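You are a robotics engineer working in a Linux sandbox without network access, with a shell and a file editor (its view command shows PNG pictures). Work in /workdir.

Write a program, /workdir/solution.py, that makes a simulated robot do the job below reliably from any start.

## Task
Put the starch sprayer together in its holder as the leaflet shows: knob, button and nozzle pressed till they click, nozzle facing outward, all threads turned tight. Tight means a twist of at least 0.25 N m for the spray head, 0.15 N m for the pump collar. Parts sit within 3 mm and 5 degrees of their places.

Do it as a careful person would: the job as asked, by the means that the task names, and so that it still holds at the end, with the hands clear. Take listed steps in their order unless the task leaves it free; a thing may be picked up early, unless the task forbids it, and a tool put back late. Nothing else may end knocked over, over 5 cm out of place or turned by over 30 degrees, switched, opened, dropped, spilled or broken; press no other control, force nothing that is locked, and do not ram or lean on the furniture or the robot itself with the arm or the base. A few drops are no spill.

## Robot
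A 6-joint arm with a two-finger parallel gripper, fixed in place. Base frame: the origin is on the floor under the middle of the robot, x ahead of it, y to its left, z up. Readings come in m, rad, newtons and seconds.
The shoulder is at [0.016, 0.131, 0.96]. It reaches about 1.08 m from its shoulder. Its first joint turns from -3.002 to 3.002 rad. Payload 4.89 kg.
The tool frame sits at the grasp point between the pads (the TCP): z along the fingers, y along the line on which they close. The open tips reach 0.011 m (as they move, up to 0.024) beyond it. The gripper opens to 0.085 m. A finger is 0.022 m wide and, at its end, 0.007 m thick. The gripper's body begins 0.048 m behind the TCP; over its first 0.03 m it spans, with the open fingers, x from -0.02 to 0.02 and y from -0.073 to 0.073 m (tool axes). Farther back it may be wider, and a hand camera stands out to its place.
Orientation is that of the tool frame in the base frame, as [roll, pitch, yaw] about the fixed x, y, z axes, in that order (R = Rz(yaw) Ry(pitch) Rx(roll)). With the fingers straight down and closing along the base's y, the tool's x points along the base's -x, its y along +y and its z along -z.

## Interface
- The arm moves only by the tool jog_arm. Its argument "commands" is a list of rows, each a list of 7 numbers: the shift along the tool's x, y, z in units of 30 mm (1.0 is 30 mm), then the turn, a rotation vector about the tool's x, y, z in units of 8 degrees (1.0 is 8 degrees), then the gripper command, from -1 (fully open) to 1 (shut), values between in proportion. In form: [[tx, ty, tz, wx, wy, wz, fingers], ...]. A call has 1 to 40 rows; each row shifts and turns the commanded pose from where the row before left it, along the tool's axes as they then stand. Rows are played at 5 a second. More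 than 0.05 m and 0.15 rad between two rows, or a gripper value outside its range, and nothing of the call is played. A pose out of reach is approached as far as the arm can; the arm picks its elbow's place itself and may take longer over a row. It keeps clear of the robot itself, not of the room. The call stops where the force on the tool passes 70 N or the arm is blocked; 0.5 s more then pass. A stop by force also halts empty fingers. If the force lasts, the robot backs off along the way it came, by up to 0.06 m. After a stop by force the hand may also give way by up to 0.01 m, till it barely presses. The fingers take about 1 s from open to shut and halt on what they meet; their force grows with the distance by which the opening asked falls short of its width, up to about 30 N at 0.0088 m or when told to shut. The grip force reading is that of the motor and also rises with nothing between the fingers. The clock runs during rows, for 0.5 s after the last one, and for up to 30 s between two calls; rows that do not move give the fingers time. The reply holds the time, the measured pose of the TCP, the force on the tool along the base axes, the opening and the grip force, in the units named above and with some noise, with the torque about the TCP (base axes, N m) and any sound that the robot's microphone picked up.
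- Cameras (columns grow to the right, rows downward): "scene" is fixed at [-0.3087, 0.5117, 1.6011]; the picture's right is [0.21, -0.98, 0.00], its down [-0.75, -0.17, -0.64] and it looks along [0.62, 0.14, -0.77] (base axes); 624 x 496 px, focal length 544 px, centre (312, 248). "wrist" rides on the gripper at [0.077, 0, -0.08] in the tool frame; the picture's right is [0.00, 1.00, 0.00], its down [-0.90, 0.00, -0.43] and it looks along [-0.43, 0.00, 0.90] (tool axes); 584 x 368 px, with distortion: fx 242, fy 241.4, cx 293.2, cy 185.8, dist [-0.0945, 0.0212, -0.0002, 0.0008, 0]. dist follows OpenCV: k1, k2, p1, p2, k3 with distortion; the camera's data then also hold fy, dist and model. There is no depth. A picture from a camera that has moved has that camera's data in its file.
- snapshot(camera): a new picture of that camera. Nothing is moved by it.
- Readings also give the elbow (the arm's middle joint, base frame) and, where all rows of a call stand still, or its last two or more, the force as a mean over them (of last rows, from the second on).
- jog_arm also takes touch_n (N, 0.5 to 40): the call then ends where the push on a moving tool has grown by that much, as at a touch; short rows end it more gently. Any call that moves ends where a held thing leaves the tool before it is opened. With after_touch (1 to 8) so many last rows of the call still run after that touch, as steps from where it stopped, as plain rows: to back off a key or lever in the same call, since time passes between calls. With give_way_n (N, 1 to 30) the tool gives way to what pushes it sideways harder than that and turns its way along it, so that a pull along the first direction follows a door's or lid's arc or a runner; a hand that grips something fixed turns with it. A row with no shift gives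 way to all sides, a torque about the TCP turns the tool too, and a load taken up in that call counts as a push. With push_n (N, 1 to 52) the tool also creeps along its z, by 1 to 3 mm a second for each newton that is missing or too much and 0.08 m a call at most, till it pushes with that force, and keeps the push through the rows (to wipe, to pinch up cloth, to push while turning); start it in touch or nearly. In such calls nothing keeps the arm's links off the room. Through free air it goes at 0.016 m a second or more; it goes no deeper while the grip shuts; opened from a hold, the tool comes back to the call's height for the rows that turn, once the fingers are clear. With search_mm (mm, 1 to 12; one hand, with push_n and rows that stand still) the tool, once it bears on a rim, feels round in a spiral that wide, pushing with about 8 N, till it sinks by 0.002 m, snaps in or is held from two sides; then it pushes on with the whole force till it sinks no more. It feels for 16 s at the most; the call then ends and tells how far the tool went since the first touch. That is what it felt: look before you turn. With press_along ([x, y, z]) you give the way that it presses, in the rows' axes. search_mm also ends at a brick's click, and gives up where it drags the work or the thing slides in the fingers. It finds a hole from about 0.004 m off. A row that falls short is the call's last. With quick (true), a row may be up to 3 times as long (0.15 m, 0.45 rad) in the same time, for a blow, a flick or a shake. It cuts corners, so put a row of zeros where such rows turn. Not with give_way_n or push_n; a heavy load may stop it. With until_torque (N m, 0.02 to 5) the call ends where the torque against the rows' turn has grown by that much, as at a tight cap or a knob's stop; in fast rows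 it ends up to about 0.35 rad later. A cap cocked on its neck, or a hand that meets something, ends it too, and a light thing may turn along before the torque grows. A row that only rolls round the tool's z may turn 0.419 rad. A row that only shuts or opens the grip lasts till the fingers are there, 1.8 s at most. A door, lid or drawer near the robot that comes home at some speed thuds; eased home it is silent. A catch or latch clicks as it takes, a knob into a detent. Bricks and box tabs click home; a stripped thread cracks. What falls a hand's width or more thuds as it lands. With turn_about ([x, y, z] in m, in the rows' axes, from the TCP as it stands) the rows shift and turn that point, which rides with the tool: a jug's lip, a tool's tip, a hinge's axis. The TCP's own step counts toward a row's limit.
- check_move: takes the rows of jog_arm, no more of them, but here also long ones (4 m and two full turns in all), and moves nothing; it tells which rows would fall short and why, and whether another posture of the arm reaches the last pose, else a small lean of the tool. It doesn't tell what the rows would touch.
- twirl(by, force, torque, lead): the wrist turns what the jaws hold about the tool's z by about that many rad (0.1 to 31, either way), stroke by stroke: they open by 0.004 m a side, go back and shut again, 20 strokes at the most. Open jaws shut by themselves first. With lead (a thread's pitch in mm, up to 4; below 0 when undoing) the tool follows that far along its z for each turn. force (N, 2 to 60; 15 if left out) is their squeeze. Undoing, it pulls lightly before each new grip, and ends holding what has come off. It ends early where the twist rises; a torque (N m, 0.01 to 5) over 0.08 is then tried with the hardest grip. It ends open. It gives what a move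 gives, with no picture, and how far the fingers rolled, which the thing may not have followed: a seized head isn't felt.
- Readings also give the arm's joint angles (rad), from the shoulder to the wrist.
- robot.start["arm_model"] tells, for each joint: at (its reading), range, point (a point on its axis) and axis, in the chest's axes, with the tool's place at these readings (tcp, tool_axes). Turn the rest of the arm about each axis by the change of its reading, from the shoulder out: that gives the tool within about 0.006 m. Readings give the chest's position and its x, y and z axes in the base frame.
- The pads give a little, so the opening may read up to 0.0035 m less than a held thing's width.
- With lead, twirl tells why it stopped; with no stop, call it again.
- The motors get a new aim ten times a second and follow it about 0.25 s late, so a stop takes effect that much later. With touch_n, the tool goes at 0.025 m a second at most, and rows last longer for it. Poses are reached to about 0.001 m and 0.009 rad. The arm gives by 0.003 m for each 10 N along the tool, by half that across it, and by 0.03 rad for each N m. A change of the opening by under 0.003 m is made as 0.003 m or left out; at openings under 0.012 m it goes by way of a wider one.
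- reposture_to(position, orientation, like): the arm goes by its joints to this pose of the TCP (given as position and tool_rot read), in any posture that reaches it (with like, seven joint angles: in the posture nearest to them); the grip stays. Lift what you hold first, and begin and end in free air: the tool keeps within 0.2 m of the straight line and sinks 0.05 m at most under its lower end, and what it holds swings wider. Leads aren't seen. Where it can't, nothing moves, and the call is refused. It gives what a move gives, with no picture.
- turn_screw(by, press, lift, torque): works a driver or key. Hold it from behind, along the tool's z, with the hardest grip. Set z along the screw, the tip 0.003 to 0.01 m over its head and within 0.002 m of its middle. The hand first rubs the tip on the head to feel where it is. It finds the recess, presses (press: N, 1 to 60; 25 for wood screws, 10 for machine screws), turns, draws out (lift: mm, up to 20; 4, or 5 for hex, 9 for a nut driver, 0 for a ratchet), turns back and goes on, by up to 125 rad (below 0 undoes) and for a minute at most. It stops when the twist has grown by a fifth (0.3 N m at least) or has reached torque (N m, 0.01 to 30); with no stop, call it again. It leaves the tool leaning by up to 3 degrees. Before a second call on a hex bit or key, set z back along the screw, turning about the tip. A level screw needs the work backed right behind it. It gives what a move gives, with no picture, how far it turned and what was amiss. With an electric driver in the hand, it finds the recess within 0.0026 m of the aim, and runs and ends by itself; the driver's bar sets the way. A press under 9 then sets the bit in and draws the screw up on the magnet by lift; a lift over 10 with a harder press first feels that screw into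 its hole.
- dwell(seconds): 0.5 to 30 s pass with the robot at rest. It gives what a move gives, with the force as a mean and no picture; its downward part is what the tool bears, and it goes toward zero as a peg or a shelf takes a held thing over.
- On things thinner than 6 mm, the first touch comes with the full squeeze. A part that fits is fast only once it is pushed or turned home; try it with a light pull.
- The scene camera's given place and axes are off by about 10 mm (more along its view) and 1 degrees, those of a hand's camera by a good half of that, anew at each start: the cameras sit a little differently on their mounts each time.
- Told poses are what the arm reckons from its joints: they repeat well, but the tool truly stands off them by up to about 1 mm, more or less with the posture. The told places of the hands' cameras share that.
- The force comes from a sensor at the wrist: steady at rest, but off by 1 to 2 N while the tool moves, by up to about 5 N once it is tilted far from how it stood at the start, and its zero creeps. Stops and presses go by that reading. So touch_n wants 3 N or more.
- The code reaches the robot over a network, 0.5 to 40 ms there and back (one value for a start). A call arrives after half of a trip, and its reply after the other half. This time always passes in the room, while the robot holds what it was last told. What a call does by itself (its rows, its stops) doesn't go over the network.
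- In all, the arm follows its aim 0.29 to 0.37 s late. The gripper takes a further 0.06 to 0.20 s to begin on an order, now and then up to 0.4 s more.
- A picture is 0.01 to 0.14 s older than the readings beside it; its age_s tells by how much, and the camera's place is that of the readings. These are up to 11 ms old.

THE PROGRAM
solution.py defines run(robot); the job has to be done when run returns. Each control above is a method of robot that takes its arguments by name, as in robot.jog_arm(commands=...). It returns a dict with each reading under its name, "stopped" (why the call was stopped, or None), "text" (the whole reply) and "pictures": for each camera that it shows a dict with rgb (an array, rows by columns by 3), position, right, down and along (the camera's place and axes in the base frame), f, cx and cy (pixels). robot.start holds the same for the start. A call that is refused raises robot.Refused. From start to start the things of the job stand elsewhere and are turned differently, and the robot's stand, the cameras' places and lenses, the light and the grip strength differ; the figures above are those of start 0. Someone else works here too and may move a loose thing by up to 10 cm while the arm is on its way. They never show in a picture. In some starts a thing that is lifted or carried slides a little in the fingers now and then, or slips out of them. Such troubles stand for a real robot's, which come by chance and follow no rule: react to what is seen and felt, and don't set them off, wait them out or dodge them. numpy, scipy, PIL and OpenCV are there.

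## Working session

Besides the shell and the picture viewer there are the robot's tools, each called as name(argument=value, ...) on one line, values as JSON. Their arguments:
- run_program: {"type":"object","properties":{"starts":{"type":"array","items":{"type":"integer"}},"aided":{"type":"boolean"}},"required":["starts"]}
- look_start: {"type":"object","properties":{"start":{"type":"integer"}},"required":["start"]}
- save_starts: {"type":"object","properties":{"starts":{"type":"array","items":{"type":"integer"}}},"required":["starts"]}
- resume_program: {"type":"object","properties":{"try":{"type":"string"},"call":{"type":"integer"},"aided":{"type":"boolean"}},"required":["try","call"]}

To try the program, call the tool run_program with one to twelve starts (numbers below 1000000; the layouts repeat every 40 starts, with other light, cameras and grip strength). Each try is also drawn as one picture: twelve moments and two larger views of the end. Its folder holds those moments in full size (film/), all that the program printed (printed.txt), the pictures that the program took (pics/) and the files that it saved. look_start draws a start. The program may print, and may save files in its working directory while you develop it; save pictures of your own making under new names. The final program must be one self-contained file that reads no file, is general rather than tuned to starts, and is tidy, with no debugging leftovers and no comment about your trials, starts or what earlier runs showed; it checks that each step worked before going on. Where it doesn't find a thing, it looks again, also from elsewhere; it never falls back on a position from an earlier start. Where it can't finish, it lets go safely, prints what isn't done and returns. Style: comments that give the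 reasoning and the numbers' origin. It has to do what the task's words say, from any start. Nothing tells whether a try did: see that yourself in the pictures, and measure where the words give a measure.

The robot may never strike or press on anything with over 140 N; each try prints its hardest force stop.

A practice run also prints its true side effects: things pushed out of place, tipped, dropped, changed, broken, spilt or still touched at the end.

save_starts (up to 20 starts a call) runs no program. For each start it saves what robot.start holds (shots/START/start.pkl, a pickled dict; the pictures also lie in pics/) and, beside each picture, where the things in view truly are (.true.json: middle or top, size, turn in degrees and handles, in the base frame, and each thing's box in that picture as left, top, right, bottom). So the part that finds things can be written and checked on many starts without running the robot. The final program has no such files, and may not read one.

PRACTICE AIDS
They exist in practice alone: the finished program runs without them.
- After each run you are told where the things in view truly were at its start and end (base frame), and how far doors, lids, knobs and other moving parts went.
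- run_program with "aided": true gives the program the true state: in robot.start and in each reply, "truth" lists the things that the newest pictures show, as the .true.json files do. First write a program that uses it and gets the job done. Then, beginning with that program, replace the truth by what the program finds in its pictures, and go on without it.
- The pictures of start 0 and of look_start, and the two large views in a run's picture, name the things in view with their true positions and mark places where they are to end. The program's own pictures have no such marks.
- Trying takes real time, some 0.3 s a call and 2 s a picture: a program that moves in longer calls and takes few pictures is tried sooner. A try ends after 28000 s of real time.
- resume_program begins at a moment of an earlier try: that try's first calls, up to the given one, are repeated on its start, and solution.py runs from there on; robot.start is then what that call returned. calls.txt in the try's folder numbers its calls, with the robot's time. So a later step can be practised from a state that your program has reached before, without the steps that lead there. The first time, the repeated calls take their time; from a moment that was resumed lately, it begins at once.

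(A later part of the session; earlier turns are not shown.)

```bash
cd /workdir; cat src/10* src/20*
```

```text
from dataclasses import dataclass
from typing import Sequence

import cv2
import numpy as np
from scipy.optimize import least_squares
from scipy.spatial.transform import Rotation

DEG = np.pi / 180
UP = np.array([0.0, 0.0, 1.0])
HERE = np.eye(4)


class Trouble(Exception):
    """A step did not work; the text says what was seen or felt."""


# ---------------------------------------------------------------- poses

def pose(at=(0, 0, 0), turn=(0, 0, 0)):
    """4 x 4 pose from a place and a rotation vector; stacks of either give a stack of poses."""
    at, turn = np.broadcast_arrays(np.asarray(at, float), np.asarray(turn, float))
    T = np.zeros(at.shape[:-1] + (4, 4))
    T[..., :3, :3] = Rotation.from_rotvec(turn.reshape(-1, 3).copy()).as_matrix().reshape(at.shape + (3,))
    T[..., :3, 3], T[..., 3, 3] = at, 1
    return T


def about(axis, angle):
    """Turn (or stack of turns) about the x, y or z axis."""
    return pose(turn=np.multiply.outer(angle, np.eye(3)["xyz".index(axis)]))


def along(axis, length):
    """Shift (or stack of shifts) along the x, y or z axis."""
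    return pose(np.multiply.outer(length, np.eye(3)["xyz".index(axis)]))


def inverse(T):
    out = np.zeros_like(T)
    out[..., :3, :3] = T[..., :3, :3].swapaxes(-1, -2)
    out[..., :3, 3] = -np.einsum("...ji,...j->...i", T[..., :3, :3], T[..., :3, 3])
    out[..., 3, 3] = 1
    return out


def carry(T, points):
    """Points (n x 3) moved by a pose, or by each pose of a stack."""
    return points @ T[..., :3, :3].swapaxes(-1, -2) + T[..., None, :3, 3]


def dot(a, b):
    return np.einsum("...i,...i->...", a, b)


def length(v):
    return np.sqrt(dot(v, v))


def unit(v):
    return v / (length(v)[..., None] + 1e-12)


def wrap(angle):
    return (angle + np.pi) % (2 * np.pi) - np.pi


def heading(T):
    return np.arctan2(T[..., 1, 0], T[..., 0, 0])


def lean(T):
    """Angle between a pose's z axis and straight up."""
    return np.arccos(np.clip(T[..., 2, 2], -1, 1))


def angle_between(a, b):
    """The turn that takes one pose's axes into another's."""
    return np.arccos(np.clip((np.einsum("...ij,...ij->...", a[..., :3, :3], b[..., :3, :3]) - 1) / 2, -1, 1))


def raised(T, height):
    return along("z", height) @ T


def stood(T, height):
    """The same place and heading, exactly upright."""
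    return pose((*T[:2, 3], height), heading(T) * UP)


def grid(*axes):
    """Every combination of the given values, one flat array for each."""
    return [a.ravel() for a in np.meshgrid(*axes, indexing="ij")]


DOWN = about("x", np.pi)  # fingers straight down, hand camera on the +x side


# ---------------------------------------------------------------- solids

class Solid:
    """Something with bounds in its own axes and a pose within the shape that it belongs to."""

    def __init__(self, low, high, at=HERE):
        self.low, self.high, self.at, self.back = np.array(low, float), np.array(high, float), at, inverse(at)
        self.middle = (self.low + self.high) / 2

    def span(self, points, eye, inset):
        """Where the sight lines from points to the eye enter and leave the bounds, as fractions of the way."""
        way = eye - points + 1e-9
        a, b = (self.low + inset - points) / way, (self.high - inset - points) / way
        return np.minimum(a, b).max(-1).clip(min=0), np.maximum(a, b).min(-1).clip(max=1)


class Box(Solid):
    def distance(self, points):
        out = np.abs(points - self.middle) - (self.high - self.low) / 2
        inside = np.maximum(np.maximum(out[..., 0], out[..., 1]), out[..., 2])
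        return length(np.maximum(out, 0)) + np.minimum(inside, 0)

    def hides(self, points, eye):
        enter, leave = self.span(points, eye, np.minimum(0.4, self.high - self.middle))
        return enter < leave

    def edges(self, eye, step):
        """Points on the twelve edges and the edges' directions. The corners, often rounded, are left out."""
        points, ways = [], []
        for axis, size in enumerate(self.high - self.low):
            count = int(size / step)
            values = [[lo, hi] for lo, hi in zip(self.low, self.high)]
            values[axis] = self.low[axis] + (np.arange(count) + 1) * size / (count + 1)
            points.append(np.column_stack(grid(*values)))
            ways.append(np.tile(np.eye(3)[axis], (4 * count, 1)))
        return [np.broadcast_to(a, eye.shape[:-1] + a.shape) for a in (np.vstack(points), np.vstack(ways))]


class Lathe(Solid):
    """A body turned about z. Its profile lists (radius, height), going up the outside and down the inside."""
    CELL, RIM = 0.2, 20  # the distance table's cell and how far it reaches beyond the body

    def __init__(self, profile, at=HERE):
        self.profile = np.array(profile, float)
        faces = unit(np.roll(self.profile, -1, 0) - self.profile)[:, ::-1] * (1, -1)  # outward normals
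        self.circles = [c for c in zip(self.profile, np.roll(faces, 1, 0), faces) if c[0][0] > 0]
        self.walls = [(a, b) for a, b in zip(self.profile, self.profile[1:]) if b[1] > a[1] and a[0] + b[0] > 0]
        radius, (bottom, top) = self.profile[:, 0].max(), np.sort(self.profile[:, 1])[[0, -1]]
        super().__init__((-radius, -radius, bottom), (radius, radius, top), at)
        self.corner = np.array([0, bottom - self.RIM])
        self.size = np.array([radius + self.RIM, top - bottom + 2 * self.RIM])
        body = np.zeros(np.int32(self.size[::-1] / self.CELL) + 2, np.uint8)
        cv2.fillPoly(body, [np.int32(np.round((self.profile - self.corner) / self.CELL))], 1)
        outside, inside = (cv2.distanceTransform(a, cv2.DIST_L2, 5) for a in (1 - body, body))
        self.table = (outside - (inside - 1).clip(min=0)) * self.CELL

    def distance(self, points):
        spot = np.stack([np.hypot(points[..., 0], points[..., 1]), points[..., 2]], -1) - self.corner
        near = spot.clip(0, self.size)
        cell = np.int32(near / self.CELL + 0.5)
        return self.table[cell[..., 1], cell[..., 0]] + length(spot - near)

    def hides(self, points, eye):
        enter, leave = self.span(points, eye, 0)
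        hit = enter < leave
        steps = np.linspace(enter[hit], leave[hit], 48, axis=1)[..., None]
        hit[hit] = self.distance(points[hit, None] + steps * (eye - points)[hit, None]).min(1) < -0.3
        return hit

    def edges(self, eye, step):
        """Points and directions on its circles and on the lines where the eye grazes its walls.
        Where no edge shows to that eye, the direction is zero."""
        points, ways = [], []
        bearing, away = np.arctan2(eye[..., 1:2], eye[..., :1]), np.hypot(eye[..., :1], eye[..., 1:2]) + 1e-6
        for (radius, height), before, after in self.circles:
            a = np.linspace(0, 2 * np.pi, max(6, int(2 * np.pi * radius / step)), endpoint=False)
            one, other = (n[0] * (away * np.cos(a - bearing) - radius) + n[1] * (eye[..., 2:] - height) > 0
                          for n in (before, after))
            shows = one | other if before @ after < np.cos(55 * DEG) else one ^ other  # a chamfer only in outline
            points.append(np.column_stack([radius * np.cos(a), radius * np.sin(a), a * 0 + height]))
            ways.append(np.column_stack([-np.sin(a), np.cos(a), a * 0]) * shows[..., None])
        for (r0, z0), (r1, z1) in self.walls:
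            count = int(np.hypot(r1 - r0, z1 - z0) / step + 0.7)
            share = np.repeat((np.arange(count) + 0.5) / max(count, 1), 2)
            radius, height, slope = r0 + share * (r1 - r0), z0 + share * (z1 - z0), (r1 - r0) / (z1 - z0)
            graze = (radius + slope * (eye[..., 2:] - height)) / away
            a = bearing + np.tile([1, -1], count) * np.arccos(graze.clip(-1, 1))
            points.append(np.stack([radius * np.cos(a), radius * np.sin(a), a * 0 + height], -1))
            ways.append(np.stack([slope * np.cos(a), slope * np.sin(a), a * 0 + 1], -1) * (abs(graze) < 1)[..., None])
        return [np.concatenate([np.broadcast_to(a, eye.shape[:-1] + a.shape[-2:]) for a in arrays], -2)
                for arrays in (points, ways)]


class Bore(Lathe):
    """A hole in a board: it shows a circle but takes nothing away."""

    def __init__(self, x, y, z, diameter):
        super().__init__([(0, 0), (diameter / 2, 0)], pose((x, y, z)))


class Shape(Solid):
    """Solids that move as one."""

    def __init__(self, *solids):
        self.solids = solids
        corners = np.vstack([carry(s.at, np.column_stack(grid(*zip(s.low, s.high)))) for s in solids])
        super().__init__(corners.min(0), corners.max(0))

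    def distance(self, points):
        """Signed distance of points in the shape's own axes."""
        return np.min([s.distance(carry(s.back, points)) for s in self.solids], 0)

    def filling(self, count):
        """Points spread through its material."""
        points = np.random.default_rng(0).uniform(self.low, self.high, (400 * count, 3))
        return points[self.distance(points) < -0.7][:count]

    def hides(self, T, points, eye):
        """Which of the points the shape, standing at T, hides from the eye (or each from its own eye)."""
        points, eye = carry(inverse(T), points), carry(inverse(T), np.atleast_2d(eye))
        hidden = np.zeros(len(points), bool)
        if np.any(np.less(*self.span(points, eye, 0))):
            for solid in self.solids:
                hidden |= solid.hides(carry(solid.back, points), carry(solid.back, eye))
        return hidden

    def edges(self, T, eye, step):
        """Edge points and directions of the shape at T (or at each pose of a stack), hidden ones included."""
        points, ways = [], []
        for solid in self.solids:
            at = T @ solid.at
            p, w = solid.edges(carry(inverse(at), eye[None])[..., 0, :], step)
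            points.append(carry(at, p))
            ways.append(w @ at[..., :3, :3].swapaxes(-1, -2))
        return np.concatenate(points, -2), np.concatenate(ways, -2)


def clearance(points, radii, things, beyond=30.0):
    """Least gap between each set of balls (... x n x 3) and the (shape, pose) things, capped at `beyond`."""
    sets = points.reshape(-1, *points.shape[-2:])
    middles = sets.mean(1)
    sizes = (length(sets - middles[:, None]) + radii).max(1, initial=0)
    gaps = np.full(len(sets), float(beyond))
    for shape, T in things:
        for solid in shape.solids:
            back = solid.back @ inverse(T)
            near = solid.distance(carry(back, middles)) - sizes < gaps
            if near.any():
                gaps[near] = np.minimum(gaps[near], (solid.distance(carry(back, sets[near])) - radii).min(1))
    return gaps.reshape(points.shape[:-2])


# ---------------------------------------------------------------- what stands on the bench
# All sizes were measured by laying edges over hand camera pictures taken from several sides.

TABLE = 740.0  # the bench top over the floor; refined from the pictures

FIXTURE = Shape(
    Box((-58, -58, 0), (58, 58, 6)), Box((-51, -51, 0), (51, 51, 31.5)),  # the holder
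    Box((-180, -60, 67.4), (-120, 160, 75)), Box((-180, -60, 0), (-120, 160, 20)),  # the rack's top and base
    Box((-180, -60, 0), (-120, -52, 68)), Box((-180, 152, 0), (-120, 160, 68)),  # and its ends
    Box((80, -115, 0), (140, -55, 4)), Box((96, -111, 0), (102, -59, 13)), Box((118, -111, 0), (124, -59, 13)),  # ring
    Box((-76, -116, 0), (-44, -84, 11.7)))  # a small block
RACK_HOLES = (Bore(-150, 120, 75, 16), Bore(-150, 50, 75, 24), Bore(-150, -25, 75, 33.2))
LANDMARKS = Shape(  # the fixture's cleanest edges
    Box((-51, -51, 31.5), (51, 51, 31.5)), Box((-179.8, -59.9, 67.4), (-120, 159.6, 75)), *RACK_HOLES,
    Box((-76, -116, 11.7), (-44, -84, 11.7)))
BOTTLE = Shape(Box((-35, -35, 6), (35, 35, 88)),
               Lathe([(17, 80), (40, 80), (24, 100), (24, 121), (20.7, 121), (20.7, 112), (17, 112)]))
RIM = Shape(Bore(0, 0, 121, 47.8), Bore(0, 0, 121, 40.8))  # the top of the bottle's neck
SHEET = Shape(Box((-210, 6.4, -1), (210, 306, 0), about("x", 60 * DEG)))
LEAFLET = Shape(Box((-210, -60, -200), (210, 306, 0), about("x", 60 * DEG)))  # the sheet and the room behind it
ROOM = Shape(Box((-1500, -410, -40), (300, 500, 0)),  # the bench top
             Box((297, -1500, -700), (400, 600, 1500)), Box((-1500, 400, 0), (300, 500, 1500)),  # the walls
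             Box((-900, 120, 0), (-255, 225, 58)),  # another job's board, and its chart
             Box((-900, 0, -30), (-240, 400, 0), pose((0, 228, 0), (60 * DEG, 0, 0))))


@dataclass
class Hold:
    """Where the pads can take a part: across its axis at this height, the tips best reaching `bite` further."""
    height: float
    width: float
    bite: float = 5
    shift: float = 0  # of the grip's middle from the axis
    sides: Sequence = range(0, 360, 10)  # directions from which the pads may close


class Part(Shape):
    """A part in its own axes: the origin under its axis, z up as it is fitted, x along a spout."""

    def __init__(self, name, solids, holds, colour, stands=0):
        super().__init__(*solids)
        self.name, self.holds = name, holds
        self.colour = colour  # "black", "grey", or the middle and the width of its hue in degrees
        self.stands = stands  # its height on the stand that is made for it
        self.round = len(solids) == 1
        self.flesh = self.filling(40)
        self.skin = self.edges(HERE, np.array([0, 1e4, 0]), 5)[0]


SIDEWAYS = about("y", 90 * DEG)  # lays a turned body along x
TUBE = Part("dip tube",
            [Lathe([(0, 0), (11.8, 0), (11.8, 10), (3.7, 10), (3.7, 41.3), (15.6, 46.8), (15.6, 100.6), (20, 100.6),
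                    (20, 103), (12.6, 103), (12.6, 50), (0, 50)])],
            [Hold(102, 40), Hold(70, 31.2, 8)], colour=(135, 20))
# Squeezed across, the ring would go oval, so it is taken by its wall. The flat inner pad bridges its curve.
RING = Part("sealing ring",
            [Lathe([(14.8, 0), (18.5, 0), (20, 1.5), (20, 4.5), (18.5, 6), (14.8, 6), (13.4, 4.5), (13.4, 1.5)])],
            [Hold(4.8, 12.3, 3, shift=14.2)], colour=(9, 6), stands=13)
HEAD = Part("spray head",
            [Lathe([(24.5, 0), (27.8, 0), (27.8, 21.3), (15.9, 30.2), (15.9, 50), (12.9, 50), (12.9, 18), (24.5, 18)]),
             Box((-73.4, -10.9, 16), (-24, 10.9, 25.8)), Box((-72, -9, 4), (-40, 9, 16)), Bore(-50, 0, 25.8, 8.2),
             Lathe([(0, 24), (5.6, 24), (5.6, 50), (0, 50)], pose((0, 0, 20.2)) @ SIDEWAYS),
             Lathe([(0, 13.5), (7.7, 13.5), (7.7, 30), (3.6, 30), (3.6, 39.5), (0, 39.5)], pose((55, 0, 0)))],
            [Hold(41, 31.8, 8), Hold(11, 55.6, 8)], colour=(219, 15))
BARREL = Part("pump barrel",
              [Lathe([(0, 0), (10.3, 0), (11.2, 1.2), (11.2, 88), (14.9, 88), (14.9, 91), (9.2, 91), (9.2, 6), (0, 6)])],
              [Hold(90, 29.8), Hold(62, 22.4, 8)], colour="grey")
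PLUNGER = Part("pump plunger",
               [Lathe([(0, 0), (8, 0), (8, 10), (4.5, 10), (4.5, 67.3), (7.8, 67.3), (7.8, 69.3), (4.5, 69.3),
                       (4.5, 106.2), (3.5, 108.2), (0, 108.2)])],
               [Hold(101, 8.9, 8), Hold(88, 8.9)], colour="grey", stands=6)
COLLAR = Part("pump collar",
              [Lathe([(17, 0), (19.6, 0), (19.6, 17.3), (4.8, 17.3), (4.8, 15.5), (17, 15.5)])],
              [Hold(12, 39.6, 8), Hold(6, 39.6)], colour="black")
KNOB = Part("pump knob",
            [Lathe([(4.5, 0), (14.6, 0), (18.1, 6.3), (18.1, 14.3), (13.9, 21), (0, 21), (0, 10), (4.5, 10)])],
            [Hold(10.3, 36.2)], colour=(46, 6))
BUTTON = Part("thumb button",
              [Lathe([(0, 0), (2.5, 0), (3.7, 2), (3.7, 8.1), (8.7, 8.1), (8.7, 17.3), (7.5, 18.7), (0, 18.7)])],
              [Hold(15, 17.4), Hold(11.5, 17.4)], colour=(3, 7))
NOZZLE = Part("spray nozzle",
              [Lathe([(3.6, 0), (9.25, 0), (9.25, 18.4), (8, 21), (0, 21), (0, 10), (3.6, 10)]),
               Lathe([(0, 7), (5, 7), (5, 15), (2.9, 19.1), (0, 19.1)], pose((0, 0, 15.3)) @ SIDEWAYS)],
              [Hold(14, 18.5, 8), Hold(6, 18.5), Hold(15.3, 28.4, 8, shift=4.9, sides=range(-110, -69, 10))],
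              colour=(22, 4))


@dataclass
class Step:
    """A step of the leaflet. Heights are those of the part's foot."""
    part: Part
    onto: Shape
    mouth: tuple  # the middle of the rim or the tip that the part meets first, in the axes of `onto`
    depth: float  # how far under the mouth it ends
    rests: float = 0  # how far over its end it comes to rest by itself
    loose: float = 0  # up to this far over its end it is guided well enough to be let go
    pitch: float = 0
    torque: float = 0
    clicks: bool = False


# The torques are 1.6 times those asked for, since the wrist's reading is noisy.
STEPS = (Step(TUBE, BOTTLE, (0, 0, 121), 110, loose=26),
         Step(RING, BOTTLE, (0, 0, 121), 7, loose=6.5),
         Step(HEAD, BOTTLE, (0, 0, 121), 19, rests=8, loose=8, pitch=4, torque=0.4),
         Step(BARREL, HEAD, (0, 0, 50), 88, loose=26),
         Step(PLUNGER, BARREL, (0, 0, 91), 85, loose=20),
         Step(COLLAR, PLUNGER, (0, 0, 108), 38, rests=6, loose=10, pitch=3, torque=0.24),
         Step(KNOB, PLUNGER, (0, 0, 108), 10, rests=1, loose=3, clicks=True),
         Step(BUTTON, HEAD, (-50, 0, 25.8), 7.8, rests=1, loose=3, clicks=True),
         Step(NOZZLE, HEAD, (55, 0, 39.5), 9.5, rests=10, loose=3, clicks=True))
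PARTS = tuple(step.part for step in STEPS)
```

```bash
cd /workdir; cat src/30* src/40*
```

```text
# ---------------------------------------------------------------- the arm

# Link lengths and joint ranges as robot.start["arm_model"] gives them, without its idle third joint.
SHOULDER = np.array([60.0, 0.0, 960.0])
UPPER, FORE, SIDE, WRIST_SIDE, WRIST, REACH = 425, 392, 134, 127, 100, 242
RANGES = np.array([[-2.967, 2.967], [-1.658, 1.955], [0.035, 2.862], [-1.152, 4.765], [0, np.pi], [-3.054, 3.054]])
STIFFNESS = 2.0  # N for each mm that a press is ordered beyond the touch
WIDEST = 85.0
SQUEEZE = 9.0  # asked this much under a thing's width, the jaws give their full force
LENS_AT = np.array([77.0, 0.0, -80.0])  # the hand camera in the tool frame


def solve_joints(T):
    """Joint angles for tool poses in the base frame, in the posture that the arm starts in (elbow up, wrist
    outward). Also tells which poses are well within reach, and gives balls that cover the arm's links."""
    x, z = T[..., :3, 0], T[..., :3, 2]
    hub = T[..., :3, 3] - REACH * z
    out = hub - SHOULDER
    across = SIDE / np.hypot(out[..., 0], out[..., 1])
    base = np.arctan2(out[..., 1], out[..., 0]) - np.arcsin(across.clip(max=1))
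    ahead = np.stack([np.cos(base), np.sin(base), base * 0], -1)
    left = np.cross(UP, ahead)
    neck = unit(np.cross(z, left))
    knuckle = hub - WRIST * neck
    wrist = knuckle - WRIST_SIDE * left
    far, high = dot(wrist - SHOULDER, ahead), wrist[..., 2] - SHOULDER[2]
    bend = np.arccos(np.clip((far ** 2 + high ** 2 - UPPER ** 2 - FORE ** 2) / (2 * UPPER * FORE), -1, 1))
    lift = np.arctan2(far, high) - np.arctan2(FORE * np.sin(bend), UPPER + FORE * np.cos(bend))
    pitch = np.arctan2(-neck[..., 2], dot(neck, ahead))
    joints = np.stack([base, lift, bend, lift + bend - pitch, np.arccos(np.clip(dot(z, left), -1, 1)),
                       np.arctan2(dot(np.cross(x, neck), z), -dot(neck, x))], -1)
    spare = np.array([0.1, 0.1, 0.3, 0.1, 0.35, 0.03])  # more where a straight elbow or wrist would lock the arm
    fine = (across < 0.7) & np.all((joints > RANGES[:, 0] + spare) & (joints < RANGES[:, 1] - spare), -1)
    elbow = SHOULDER + UPPER * (np.sin(lift)[..., None] * ahead + np.cos(lift)[..., None] * UP)
    balls = [(wrist - 20 * left, 60), (wrist + 50 * left, 50), (knuckle - 20 * neck, 56), (hub, 52),
             (hub - 25 * z, 50), (hub + 50 * z, 46), (elbow, 72), (elbow + SIDE * left, 72)]
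    balls += [(elbow + share * (wrist - elbow), 55) for share in (0.2, 0.4, 0.6, 0.8)]
    return joints, fine, np.stack([b for b, _ in balls], -2), np.array([r for _, r in balls], float)


def tool_turn(joints):
    """The tool's orientation in the base frame at these joint angles."""
    base, lift, bend, wrist, swing, roll = np.moveaxis(joints, -1, 0)
    return (about("z", base) @ about("y", lift + bend - wrist) @ about("x", np.pi / 2 - swing)
            @ about("y", np.pi) @ about("z", roll))


def tip_reach(opening):
    """How far the fingertips stand beyond the TCP: they swing on 57.5 mm links as the jaws shut."""
    return -33 + np.sqrt(57.5 ** 2 - (opening / 2 - 5.5) ** 2)


def hand_balls(opening):
    """Balls (centres in the tool frame, radii) that cover the gripper and its camera at this opening."""
    pad, tip = opening / 2, tip_reach(opening)
    finger = [(x, pad + y, tip, 0) for x in (-11, 0, 11) for y in (0, 7)]
    finger += [(x, pad + 3.7, tip - z, 3.8) for x in (-7.5, 0, 7.5) for z in (3.8, 10, 17, 25, 33)]
    links = [((pad + 10, tip - 33), (pad + 25.5, tip - 51), (-7.5, 7.5), 6.5, 4),
             ((pad + 25.5, tip - 51), (60, -80), (-6.5, 6.5), 8, 4),
             ((pad + 7.5, tip - 44.5), (13, -77.5), (-14, 0, 14), 6, 4)]
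    for start, end, sides, radius, count in links:
        finger += [(x, y, z, radius) for x in sides for y, z in np.linspace(start, end, count)]
    body = [(0, y, -76, 22) for y in (-24, 0, 24)] + [(0, y, z, 39) for y in (-7, 7) for z in (-108, -135)]
    camera = [(81, 0, -88, 24), (66, 0, -112, 15), (52, 0, -132, 15)]
    balls = np.vstack([finger, np.multiply(finger, (1, -1, 1, 1)), body, camera])
    return balls[:, :3], balls[:, 3]


class Arm:
    """The robot's controls in millimetres and in the bench frame."""

    def __init__(self, robot):
        self.robot = robot
        self.bench = np.eye(4)  # the bench frame's pose in the base frame, once it is found
        self.fingers = -1.0
        self.clicks = 0
        self.note(robot.start)

    def note(self, reply):
        self.reply = reply
        self.told = pose(1000 * np.array(reply["position"]), Rotation.from_euler("xyz", reply["tool_rot"]).as_rotvec())
        self.opening = 1000 * reply["opening"]
        self.force = np.array(reply.get("mean force", reply["wrist_force"])) @ self.bench[:3, :3]
        self.stopped = reply["stopped"] or ""
        self.clicks += "snap" in str(reply.get("heard"))

    @property
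    def tool(self):
        return inverse(self.bench) @ self.told

    def joints(self, T):
        return solve_joints(self.bench @ T)[0]

    def gap(self, T, opening, things, load=()):
        """Clearance of arm, hand and held points (tool frame) at each tool pose; -99 where it is out of reach."""
        _, fine, links, link_radii = solve_joints(self.bench @ T)
        centres, radii = hand_balls(opening)
        low = centres[:, 2] > -30  # the fingers come near most things, the rest seldom
        gaps = [clearance(carry(inverse(self.bench), links[fine]), link_radii, things)]
        gaps += [clearance(carry(T[fine], centres[some]), radii[some], things) for some in (low, ~low)]
        if len(load):
            gaps.append(clearance(carry(T[fine], load), 0, things))
        least = np.full(fine.shape, -99.0)
        least[fine] = np.min(gaps, 0)
        return least

    def between(self, a, b, step, turn):
        """Poses on the straight line from a to b. The tool turns as the joints would, which takes the wrist
        the way round that its range allows."""
        start, end = self.joints(a), self.joints(b)
        turns = tool_turn(np.linspace(start, end, 11))
        count = int(max(length(b[:3, 3] - a[:3, 3]) / step, 10 * angle_between(turns[1:], turns[:-1]).max() / turn)) + 1
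        poses = inverse(self.bench) @ tool_turn(np.linspace(start, end, count + 1))
        poses[:, :3, 3] = np.linspace(a[:3, 3], b[:3, 3], count + 1)
        return poses[1:]

    def play(self, poses, **options):
        """Takes the tool through these poses, one row each. True if nothing stopped it."""
        steps = inverse(np.concatenate([self.tool[None], poses[:-1]])) @ poses
        rows = np.column_stack([steps[:, :3, 3] / 30, Rotation.from_matrix(steps[:, :3, :3]).as_rotvec() / (8 * DEG),
                                np.full(len(steps), self.fingers)])
        for first in range(0, len(rows), 40):
            self.note(self.robot.jog_arm(commands=rows[first:first + 40].tolist(), **options))
            if self.stopped:
                return False
        return True

    def line(self, goal, step=40.0, **options):
        return self.play(self.between(self.tool, goal, step, 0.13), **options)

    def shift(self, by, step=40.0, rest=0, **options):
        """Moves without turning; `rest` rows at the end give a steady force reading."""
        count = int(np.ceil(length(np.asarray(by, float)) / step - 1e-6))
        share = np.append(np.arange(1, count + 1) / max(count, 1), np.ones(rest))
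        return self.play(pose(np.outer(share, by)) @ self.tool, **options)

    def jaws(self, opening):
        self.fingers = float(np.clip(1 - 2 * opening / WIDEST, -1, 1))
        self.note(self.robot.jog_arm(commands=[[0.0] * 6 + [self.fingers]]))

    def twirl(self, **options):
        self.note(self.robot.twirl(**options))
        self.fingers = float(np.clip(1 - 2 * self.opening / WIDEST, -1, 1))


# ---------------------------------------------------------------- pictures

def camera_pose(picture):
    """The camera's told pose in the base frame."""
    axes = np.column_stack([picture["right"], picture["down"], picture["along"]])
    return pose(1000 * np.array(picture["position"]), Rotation.from_matrix(axes).as_rotvec())


def lens(picture):
    """Camera matrix and distortion. The told centre counts from a pixel's corner, OpenCV from its middle."""
    matrix = np.array([[picture["f"], 0, picture["cx"] - 0.5],
                       [0, picture.get("fy", picture["f"]), picture["cy"] - 0.5], [0, 0, 1]])
    return matrix, np.array(picture.get("dist", np.zeros(5)), float)


def calibrate(pictures):
    """How the hand camera truly sits on its mount (it is off by up to 10 mm), as a pose in its told axes.

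    The two sight lines to a feature seen from two places must meet; the mount error is what makes them."""
    sift, matcher = cv2.SIFT_create(contrastThreshold=0.02, enable_precise_upscale=True), cv2.BFMatcher()
    rays, marks = [], []
    for picture in pictures:
        spots, mark = sift.detectAndCompute(cv2.cvtColor(picture["rgb"], cv2.COLOR_RGB2GRAY), None)
        small = [k for k, spot in enumerate(spots) if spot.size < 8]  # big blobs shift with the viewpoint
        flat = cv2.undistortPointsIter(np.float64([[spots[k].pt] for k in small]), *lens(picture), None, None,
                                       (cv2.TERM_CRITERIA_COUNT, 30, 0))[:, 0]
        rays.append(np.column_stack([flat, np.ones(len(flat))]))
        marks.append(mark[small])
    matches = [(i, j, *rays[i][best.queryIdx], *rays[j][best.trainIdx])
               for i in range(len(pictures)) for j in range(i)
               for best, second in matcher.knnMatch(marks[i], marks[j], k=2) if best.distance < 0.75 * second.distance]
    matches = np.array(matches)
    matches = matches[length(matches[:, 2:5] - matches[:, 5:]) > 0.02]  # the fingers stand still in the picture
    told = np.array([camera_pose(picture) for picture in pictures])

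    def misses(error, matches):
        cameras = told @ pose(error[:3], error[3:] * DEG)
        a, b = cameras[np.int32(matches[:, 0])], cameras[np.int32(matches[:, 1])]
        ray_a, ray_b = dot(a[:, :3, :3], matches[:, None, 2:5]), dot(b[:, :3, :3], matches[:, None, 5:])
        line_a, line_b = np.cross(b[:, :3, 3] - a[:, :3, 3], ray_b), np.cross(b[:, :3, 3] - a[:, :3, 3], ray_a)
        slopes = [dot(line, camera[:, :3, k]) for line, camera in ((line_a, a), (line_b, b)) for k in (0, 1)]
        return pictures[0]["f"] * dot(line_b, ray_b) / np.linalg.norm(slopes, axis=0)

    error = np.zeros(6)
    for limit, scale in ((15, 2), (3, 0.5), (1.2, 0.3)):  # pixels; false matches drop out as the fit sharpens
        kept = matches[np.abs(misses(error, matches)) < limit]
        error = least_squares(misses, error, args=(kept,), loss="cauchy", f_scale=scale).x
    return pose(error[:3], error[3:] * DEG)


class View:
    """A picture with its camera's pose in the bench frame; for the hand camera also the tool's pose and opening."""

    def __init__(self, picture, camera, tool=None, opening=None, gain=1.0):
        self.camera, self.tool, self.evidence = camera, tool, {}
        self.matrix, self.distortion = lens(picture)
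        self.rgb = cv2.GaussianBlur(np.float32(picture["rgb"]), (0, 0), 0.7) * np.float32(gain)
        self.height, self.width = self.rgb.shape[:2]
        # Edges as a doubled-angle field on a twice finer grid, measured against the local brightness,
        # so that an edge counts as much in a shadow as in the light.
        fine = cv2.resize(self.rgb, None, fx=2, fy=2, interpolation=cv2.INTER_CUBIC)
        level = fine.mean(2, keepdims=True) + 30
        gx, gy = (cv2.Sobel(fine, cv2.CV_32F, k, 1 - k) / (4 * level) for k in (1, 0))
        self.field = np.dstack([dot(gx, gx) - dot(gy, gy), 2 * dot(gx, gy)])
        capped = self.field / (length(self.field)[..., None] + 0.04 ** 2)
        self.soft_field = cv2.GaussianBlur(cv2.resize(capped, (self.width, self.height), interpolation=cv2.INTER_AREA),
                                           (0, 0), 1.2)
        self.open = np.zeros((self.height, self.width), np.uint8)  # where neither border nor fingers are
        self.open[4:-4, 4:-4] = 1
        if tool is not None:
            centres, radii = hand_balls(opening)
            skin = centres[:, None] + (radii[:, None, None] + 1) * np.vstack([np.eye(3), -np.eye(3)])
            for side in (1, -1):
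                finger = skin[(side * centres[:, 1] > 0) & (centres[:, 2] > -70)].reshape(-1, 3)
                cv2.fillConvexPoly(self.open, cv2.convexHull(np.int32(self.project(carry(tool, finger)) + 0.5)), 0)
            self.open[-25:] = 0  # the gripper's body
        self.soft_field *= self.open[..., None]

    @property
    def eye(self):
        return self.camera[:3, 3]

    def project(self, points):
        """Pixels of points; those behind the camera land outside the picture."""
        own = (points - self.eye) @ self.camera[:3, :3]
        depth = np.maximum(own[..., 2], 1e-3)
        x, y = np.clip(own[..., 0] / depth, -9, 9), np.clip(own[..., 1] / depth, -9, 9)
        k1, k2, p1, p2 = self.distortion[:4]
        r2 = x * x + y * y
        bulge = 1 + r2 * (k1 + r2 * k2)
        bent = np.stack([x * bulge + 2 * p1 * x * y + p2 * (r2 + 2 * x * x),
                         y * bulge + 2 * p2 * x * y + p1 * (r2 + 2 * y * y)], -1)
        return bent * np.diag(self.matrix)[:2] + self.matrix[:2, 2]

    def read(self, image, pixels):
        cell = np.int32(pixels.clip(0, (self.width - 1, self.height - 1)) + 0.5)
        return image[cell[..., 1], cell[..., 0]]

    def sees(self, points, things):
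        """Which points lie in the picture with neither the fingers nor one of the things before them."""
        seen = self.read(self.open, self.project(points)) > 0
        for shape, T in things:
            seen[seen] = ~shape.hides(T, points[seen], self.eye)
        return seen

    def normals(self, points, ways):
        """Pixels of edge points and the unit normals of their edges in the picture."""
        pixels = self.project(points)
        run = unit(self.project(points + 0.1 * ways) - pixels)
        return pixels, np.stack([run[..., 1], -run[..., 0]], -1)

    def edge_near(self, pixels, normals, reach):
        """How far along its normal each pixel has an edge of its own direction, and how clear that is (0 to 1)."""
        offsets = np.arange(-np.ceil(2.5 * reach) - 0.5, np.ceil(2.5 * reach) + 1, 0.5)
        spots = np.float32(2 * (pixels[:, None] + offsets[:, None] * normals[:, None]) + 0.5)
        field = cv2.remap(self.field, spots, None, cv2.INTER_LINEAR)
        strength = np.sqrt(dot(field, doubled(normals)[:, None]).clip(min=0))
        before, here, after = strength[:, :-2], strength[:, 1:-1], strength[:, 2:]
        clear = here ** 2 / (here ** 2 + 0.03 ** 2) * ((here > before) & (here >= after))
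        offset = offsets[1:-1] + 0.25 * (after - before) / np.maximum(2 * here - before - after, 1e-9)
        best = np.argmax(clear * here ** 0.3 * np.exp(-0.5 * (offset / reach) ** 2), 1)[:, None]
        clear = np.take_along_axis(clear, best, 1)[:, 0]
        return np.take_along_axis(offset, best, 1)[:, 0] * (clear > 0), clear


def doubled(normals):
    return np.stack([normals[..., 0] ** 2 - normals[..., 1] ** 2, 2 * normals[..., 0] * normals[..., 1]], -1)


def rough_match(shape, poses, view, step):
    """For many poses at once, how well the shape's edges run along the picture's, to about two pixels.
    Clutter and hidden edges average to nothing."""
    pixels, normals = view.normals(*shape.edges(poses, view.eye, step))
    return np.mean(dot(view.read(view.soft_field, pixels), doubled(normals)), -1)


def match_edges(shape, T, view, things, reach):
    """Pairs the shape's visible edge points with the picture's edges. Gives the points, the pixels that each moves
    across its edge for a mm along x, y and z, how far off the picture's edge lies, and how clear that is."""
    points, ways = shape.edges(T, view.eye, np.clip(length(shape.high - shape.low) / 30, 1.5, 5))
    seen = length(ways) > 0
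    seen[seen] = view.sees(points[seen], [(shape, T)] + things)
    points, ways = points[seen], ways[seen]
    if not len(points):
        return points, points, np.zeros(0), np.zeros(0)
    pixels, normals = view.normals(points, ways)
    push = np.column_stack([dot(view.project(points + 0.1 * k) - pixels, normals) / 0.1 for k in np.eye(3)])
    return (points, push, *view.edge_near(pixels, normals, reach))


def pose_slopes(points, push, pivot):
    """Pixels that edge points move for a mm along, and a degree about, each axis of the pivot."""
    push = push @ pivot[:3, :3]
    return np.hstack([push, np.cross(carry(inverse(pivot), points), push) * DEG])


def best_step(rows, reach, slack, so_far):
    """Least squares on (slopes, offsets, clearness) rows that ignores stray edges and keeps the sum of all steps
    within about `slack`."""
    slope, offset, clear = (np.concatenate(column) for column in zip(*rows))
    step, stiffness = np.zeros(len(slack)), 1 / np.square(slack)
    for _ in range(4):
        weight = clear / (1 + ((offset - slope @ step) / (0.6 * reach)) ** 2) ** 2 / (2 * reach ** 2)
        step = np.linalg.solve(slope.T * weight @ slope + np.diag(stiffness),
                               slope.T * weight @ offset - stiffness * so_far)
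    return step


def fit(shape, start, views, things, slack, reaches=(4, 3, 2, 1.5, 1, 1, 0.7), axes=np.eye(4)):
    """The pose near `start` that lays the shape's visible edges on those of the views.

    `slack` says how far it may plausibly stray: mm along and degrees about the three `axes`."""
    T, change, pivot = start, np.zeros(6), axes.copy()
    pivot[:3, 3] = carry(start, shape.middle[None])[0]
    for reach in reaches:
        matches = [match_edges(shape, T, view, things, reach) for view in views]
        rows = [(pose_slopes(points, push, pivot @ pose(change[:3])), offset, clear)
                for points, push, offset, clear in matches]
        change += best_step(rows, reach, slack, change)
        T = pivot @ pose(change[:3], change[3:] * DEG) @ inverse(pivot) @ start
    return T


def edge_support(shape, T, views, things):
    """The share of the shape's visible edges that the views confirm, and how many points that rests on."""
    matches = [match_edges(shape, T, view, things, 0.8) for view in views]
    marks = np.concatenate([clear * np.exp(-0.5 * (offset / 0.8) ** 2) for _, _, offset, clear in matches])
    return marks.sum() / (len(marks) + 10), len(marks)


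def fit_mount(shape, T, views, things, reaches):
    """Fits a known shape and the hand camera's seat on its mount together, and corrects the views.
    Gives the shape's pose and the seat's correction in the camera's axes."""
    seat, change = np.eye(4), np.zeros(12)
    for reach in reaches:
        rows = []
        for view in views:
            points, push, offset, clear = match_edges(shape, T, view, things, reach)
            rows.append((np.hstack([pose_slopes(points, push, T), -pose_slopes(points, push, view.camera)]),
                         offset, clear))
        step = best_step(rows, reach, (20, 20, 5, 1, 1, 5, 6, 6, 6, 1, 1, 1), change)
        change += step
        T, nudge = T @ pose(step[:3], step[3:6] * DEG), pose(step[6:9], step[9:] * DEG)
        seat = seat @ nudge
        for view in views:
            view.camera = view.camera @ nudge
    return T, seat
```

```bash
cd /workdir; cat src/50* 
```

```text
# ---------------------------------------------------------------- finding things

def ramp(value, zero, one):
    return np.clip((value - zero) / (one - zero), 0, 1)


def peaks(scores, places, apart, count):
    """Indices of the highest scores above zero whose places lie well apart."""
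    scores, found = scores.copy(), []
    while len(found) < count and scores.max(initial=0) > 0:
        found.append(np.argmax(scores))
        scores[length(places - places[found[-1]]) < apart] = 0
    return found


def climb(score, poses, spread, rounds, settle=lambda poses: poses):
    """Random search: keeps the best poses and tries others around them, ever nearer.
    `spread` is in mm along and degrees about the frame's axes."""
    random = np.random.default_rng(1)
    for k in range(rounds):
        best = np.resize(poses[np.argsort(-score(poses))[:12]], (300, 4, 4))
        jolt = random.normal(size=(300, 6)) * spread * 0.65 ** k
        jolt[:12] = 0
        poses = settle(pose(best[:, :3, 3] + jolt[:, :3], jolt[:, 3:] * DEG) @ pose(-best[:, :3, 3]) @ best)
    return poses[np.argmax(score(poses))]


def find_bench(view, reach, turn, height):
    """How well the fixture's edges match the view, and its pose, sought within `reach` mm and `turn` degrees.

    Whatever the light's cast, the wooden stands are browner than the table round them and than the bottle."""
    red, green, blue = cv2.split(view.rgb)
    brown = cv2.GaussianBlur(ramp(np.minimum(red - green, green - blue) / (red + 20), 0, 0.3), (0, 0), 2)
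    around = np.column_stack(grid(np.arange(-220, 190, 45.0), np.arange(-200, 170, 45.0), [0]))
    around = np.vstack([around[FIXTURE.distance(around) > 20], np.tile([0, 0, 75], (12, 1))])
    wood = FIXTURE.filling(40)

    def colour(poses):
        inside, outside = (view.read(brown, view.project(carry(poses, points))).mean(-1) for points in (wood, around))
        return inside - outside

    def score(poses):
        return colour(poses) + rough_match(LANDMARKS, poses, view, 12)

    x, y, turn = grid(*[np.arange(-reach, reach + 1, 20.0)] * 2, np.arange(-turn, turn + 1, 10) * DEG)
    places = np.column_stack([x, y, 0 * x + height])
    shown = view.sees(places, [])
    poses = pose(places[shown], np.outer(turn[shown], UP))
    found = []
    for k in peaks(colour(poses), carry(poses, np.array([[-150.0, 0, 0], [0, 0, 0]])).reshape(-1, 6), 70, 12):
        T = climb(score, poses[k:k + 1], (12, 12, 0, 0, 0, 6), 7)
        T = fit(LANDMARKS, T, [view], [(BOTTLE, T)], (10, 10, 10, 1, 1, 3), (3, 2, 1.5, 1))
        share, count = edge_support(LANDMARKS, T, [view], [(BOTTLE, T)])
        found.append((share * min(1, count / 300), stood(T, height)))
    return max(found, key=lambda candidate: candidate[0])


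def evidence(part, view):
    """How much each pixel looks like the part (0 to 1). The views are balanced so that the table reads 128."""
    if part not in view.evidence:
        hue, saturation, value = cv2.split(cv2.cvtColor(view.rgb / 128, cv2.COLOR_RGB2HSV))
        if part.colour == "black":
            like = ramp(value, 0.6, 0.4) * ramp(saturation, 0.45, 0.25)
        elif part.colour == "grey":  # like the table: only light and shade set it off
            around = cv2.medianBlur(np.uint8(np.clip(100 * value, 1, 255)), 41) / 100
            like = ramp(np.abs(value / around - 1), 0.03, 0.25) * ramp(saturation, 0.45, 0.25)
        else:
            middle, width = part.colour
            like = np.exp(-0.5 * (wrap((hue - middle) * DEG) / (width * DEG)) ** 2) * ramp(saturation, 0.2, 0.45)
        view.evidence[part] = cv2.GaussianBlur(np.float32(like), (0, 0), 1)
    return view.evidence[part]


def colour_support(part, T, views, things):
    """The share of the part's visible body that has its colour."""
    body = carry(T, part.flesh)
    marks = [view.read(evidence(part, view), view.project(body[view.sees(body, things)])) for view in views]
    return np.concatenate(marks).sum() / (sum(map(len, marks)) + 5)


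def likeness(part, poses, views):
    """For many poses at once, how well the views show the part there by its colour and its edges."""
    step = length(part.high - part.low) / 12
    return sum((0.5 * view.read(evidence(part, view), view.project(carry(poses, part.flesh))).mean(-1)
                + rough_match(part, poses, view, step) for view in views), np.zeros(len(poses)))


def likely_spots(part, views, things, heights, count):
    """Points over the bench, well apart, at which the views agree on the part's colour."""
    spots = np.column_stack(grid(np.arange(-450, 297, 5.0), np.arange(-405, 270, 5.0), heights))
    pixels = [view.project(spots) for view in views]
    marks = np.array([view.read(evidence(part, view) * view.open, p) for view, p in zip(views, pixels)])
    worth = marks.sum(0) > 0.8
    spots, marks, seen = spots[worth], marks[:, worth], []
    for view in views:
        behind = view.eye + (spots - view.eye) * view.eye[2] / (view.eye[2] - spots[:, 2:] + 1e-9)
        seen.append(view.sees(behind if part.colour in ("black", "grey") else spots, things))  # against bare table
    score = np.sum(marks * seen, 0) / (np.sum(seen, 0) + 1)
    return spots[peaks(score - 0.15, spots[:, :2], 25, count)]


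def pose_at(part, spot, views, things, upright):
    """The pose that best explains the views, given that some bit of the part is at the spot."""
    views = sorted((v for v in views if v.sees(spot[None], things)[0]), key=lambda v: length(v.eye - spot))[:4]

    def score(poses):
        return likeness(part, poses @ pose(-part.middle), views)

    def settle(poses):
        lowest = carry(poses, part.skin - part.middle)[..., 2].min(-1)
        poses[:, 2, 3] -= lowest * (lowest < 6)
        return poses

    random = np.random.default_rng(2)
    count = 300 if upright else 2500
    turns = about("z", random.uniform(-np.pi, np.pi, count))
    if not upright:
        turns = turns @ about("y", np.arccos(random.uniform(-1.2, 1.2, count).clip(-1, 1))) @ turns[::-1]
    poses = pose(spot) @ turns @ pose(part.middle - random.choice(part.flesh, count))
    if upright:
        poses[:, 2, 3] = part.middle[2] + part.stands
        T = climb(score, poses, (5, 5, 0, 0, 0, 20), 4)
    else:
        T = climb(score, settle(poses), (5, 5, 3, 15, 15, 15), 6, settle)
    return T @ pose(-part.middle)


def other_ways(part, T, views, may_flip):
    """The pose T with those that are easily taken for it: end for end, and spun about the part's axis."""
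    ends = [T, T @ along("z", part.high[2]) @ DOWN][:1 + may_flip]
    spins = [end @ about("z", np.arange(0, 360, 3) * DEG) for end in ends if not part.round]
    return ends + [poses[np.argmax(likeness(part, poses, views))] for poses in spins]


def white_balance(views):
    """Gains that make the grey table read 128 in each channel."""
    table = np.column_stack(grid(np.arange(-250, 280, 15.0), np.arange(-380, 180, 15.0), [0]))
    things = [(FIXTURE, HERE), (BOTTLE, HERE)]
    return 128 / np.median(np.vstack([v.read(v.rgb, v.project(table[v.sees(table, things)])) for v in views]), 0)


def find_leaflet(views, things):
    """The leaflet leans at the back of the bench, a little differently each time."""
    x, y, turn = grid(np.arange(-60, 100, 5.0), np.arange(150, 260, 4.0), np.arange(-9, 9.1, 1) * DEG)
    poses = pose(np.column_stack([x, y, 0 * x]), np.outer(turn, UP))
    T = poses[np.argmax(sum(rough_match(SHEET, poses, view, 30) for view in views))]
    return fit(SHEET, T, views, things, (10, 10, 0.01, 0.01, 0.01, 2), (3, 2, 1.5, 1))
```

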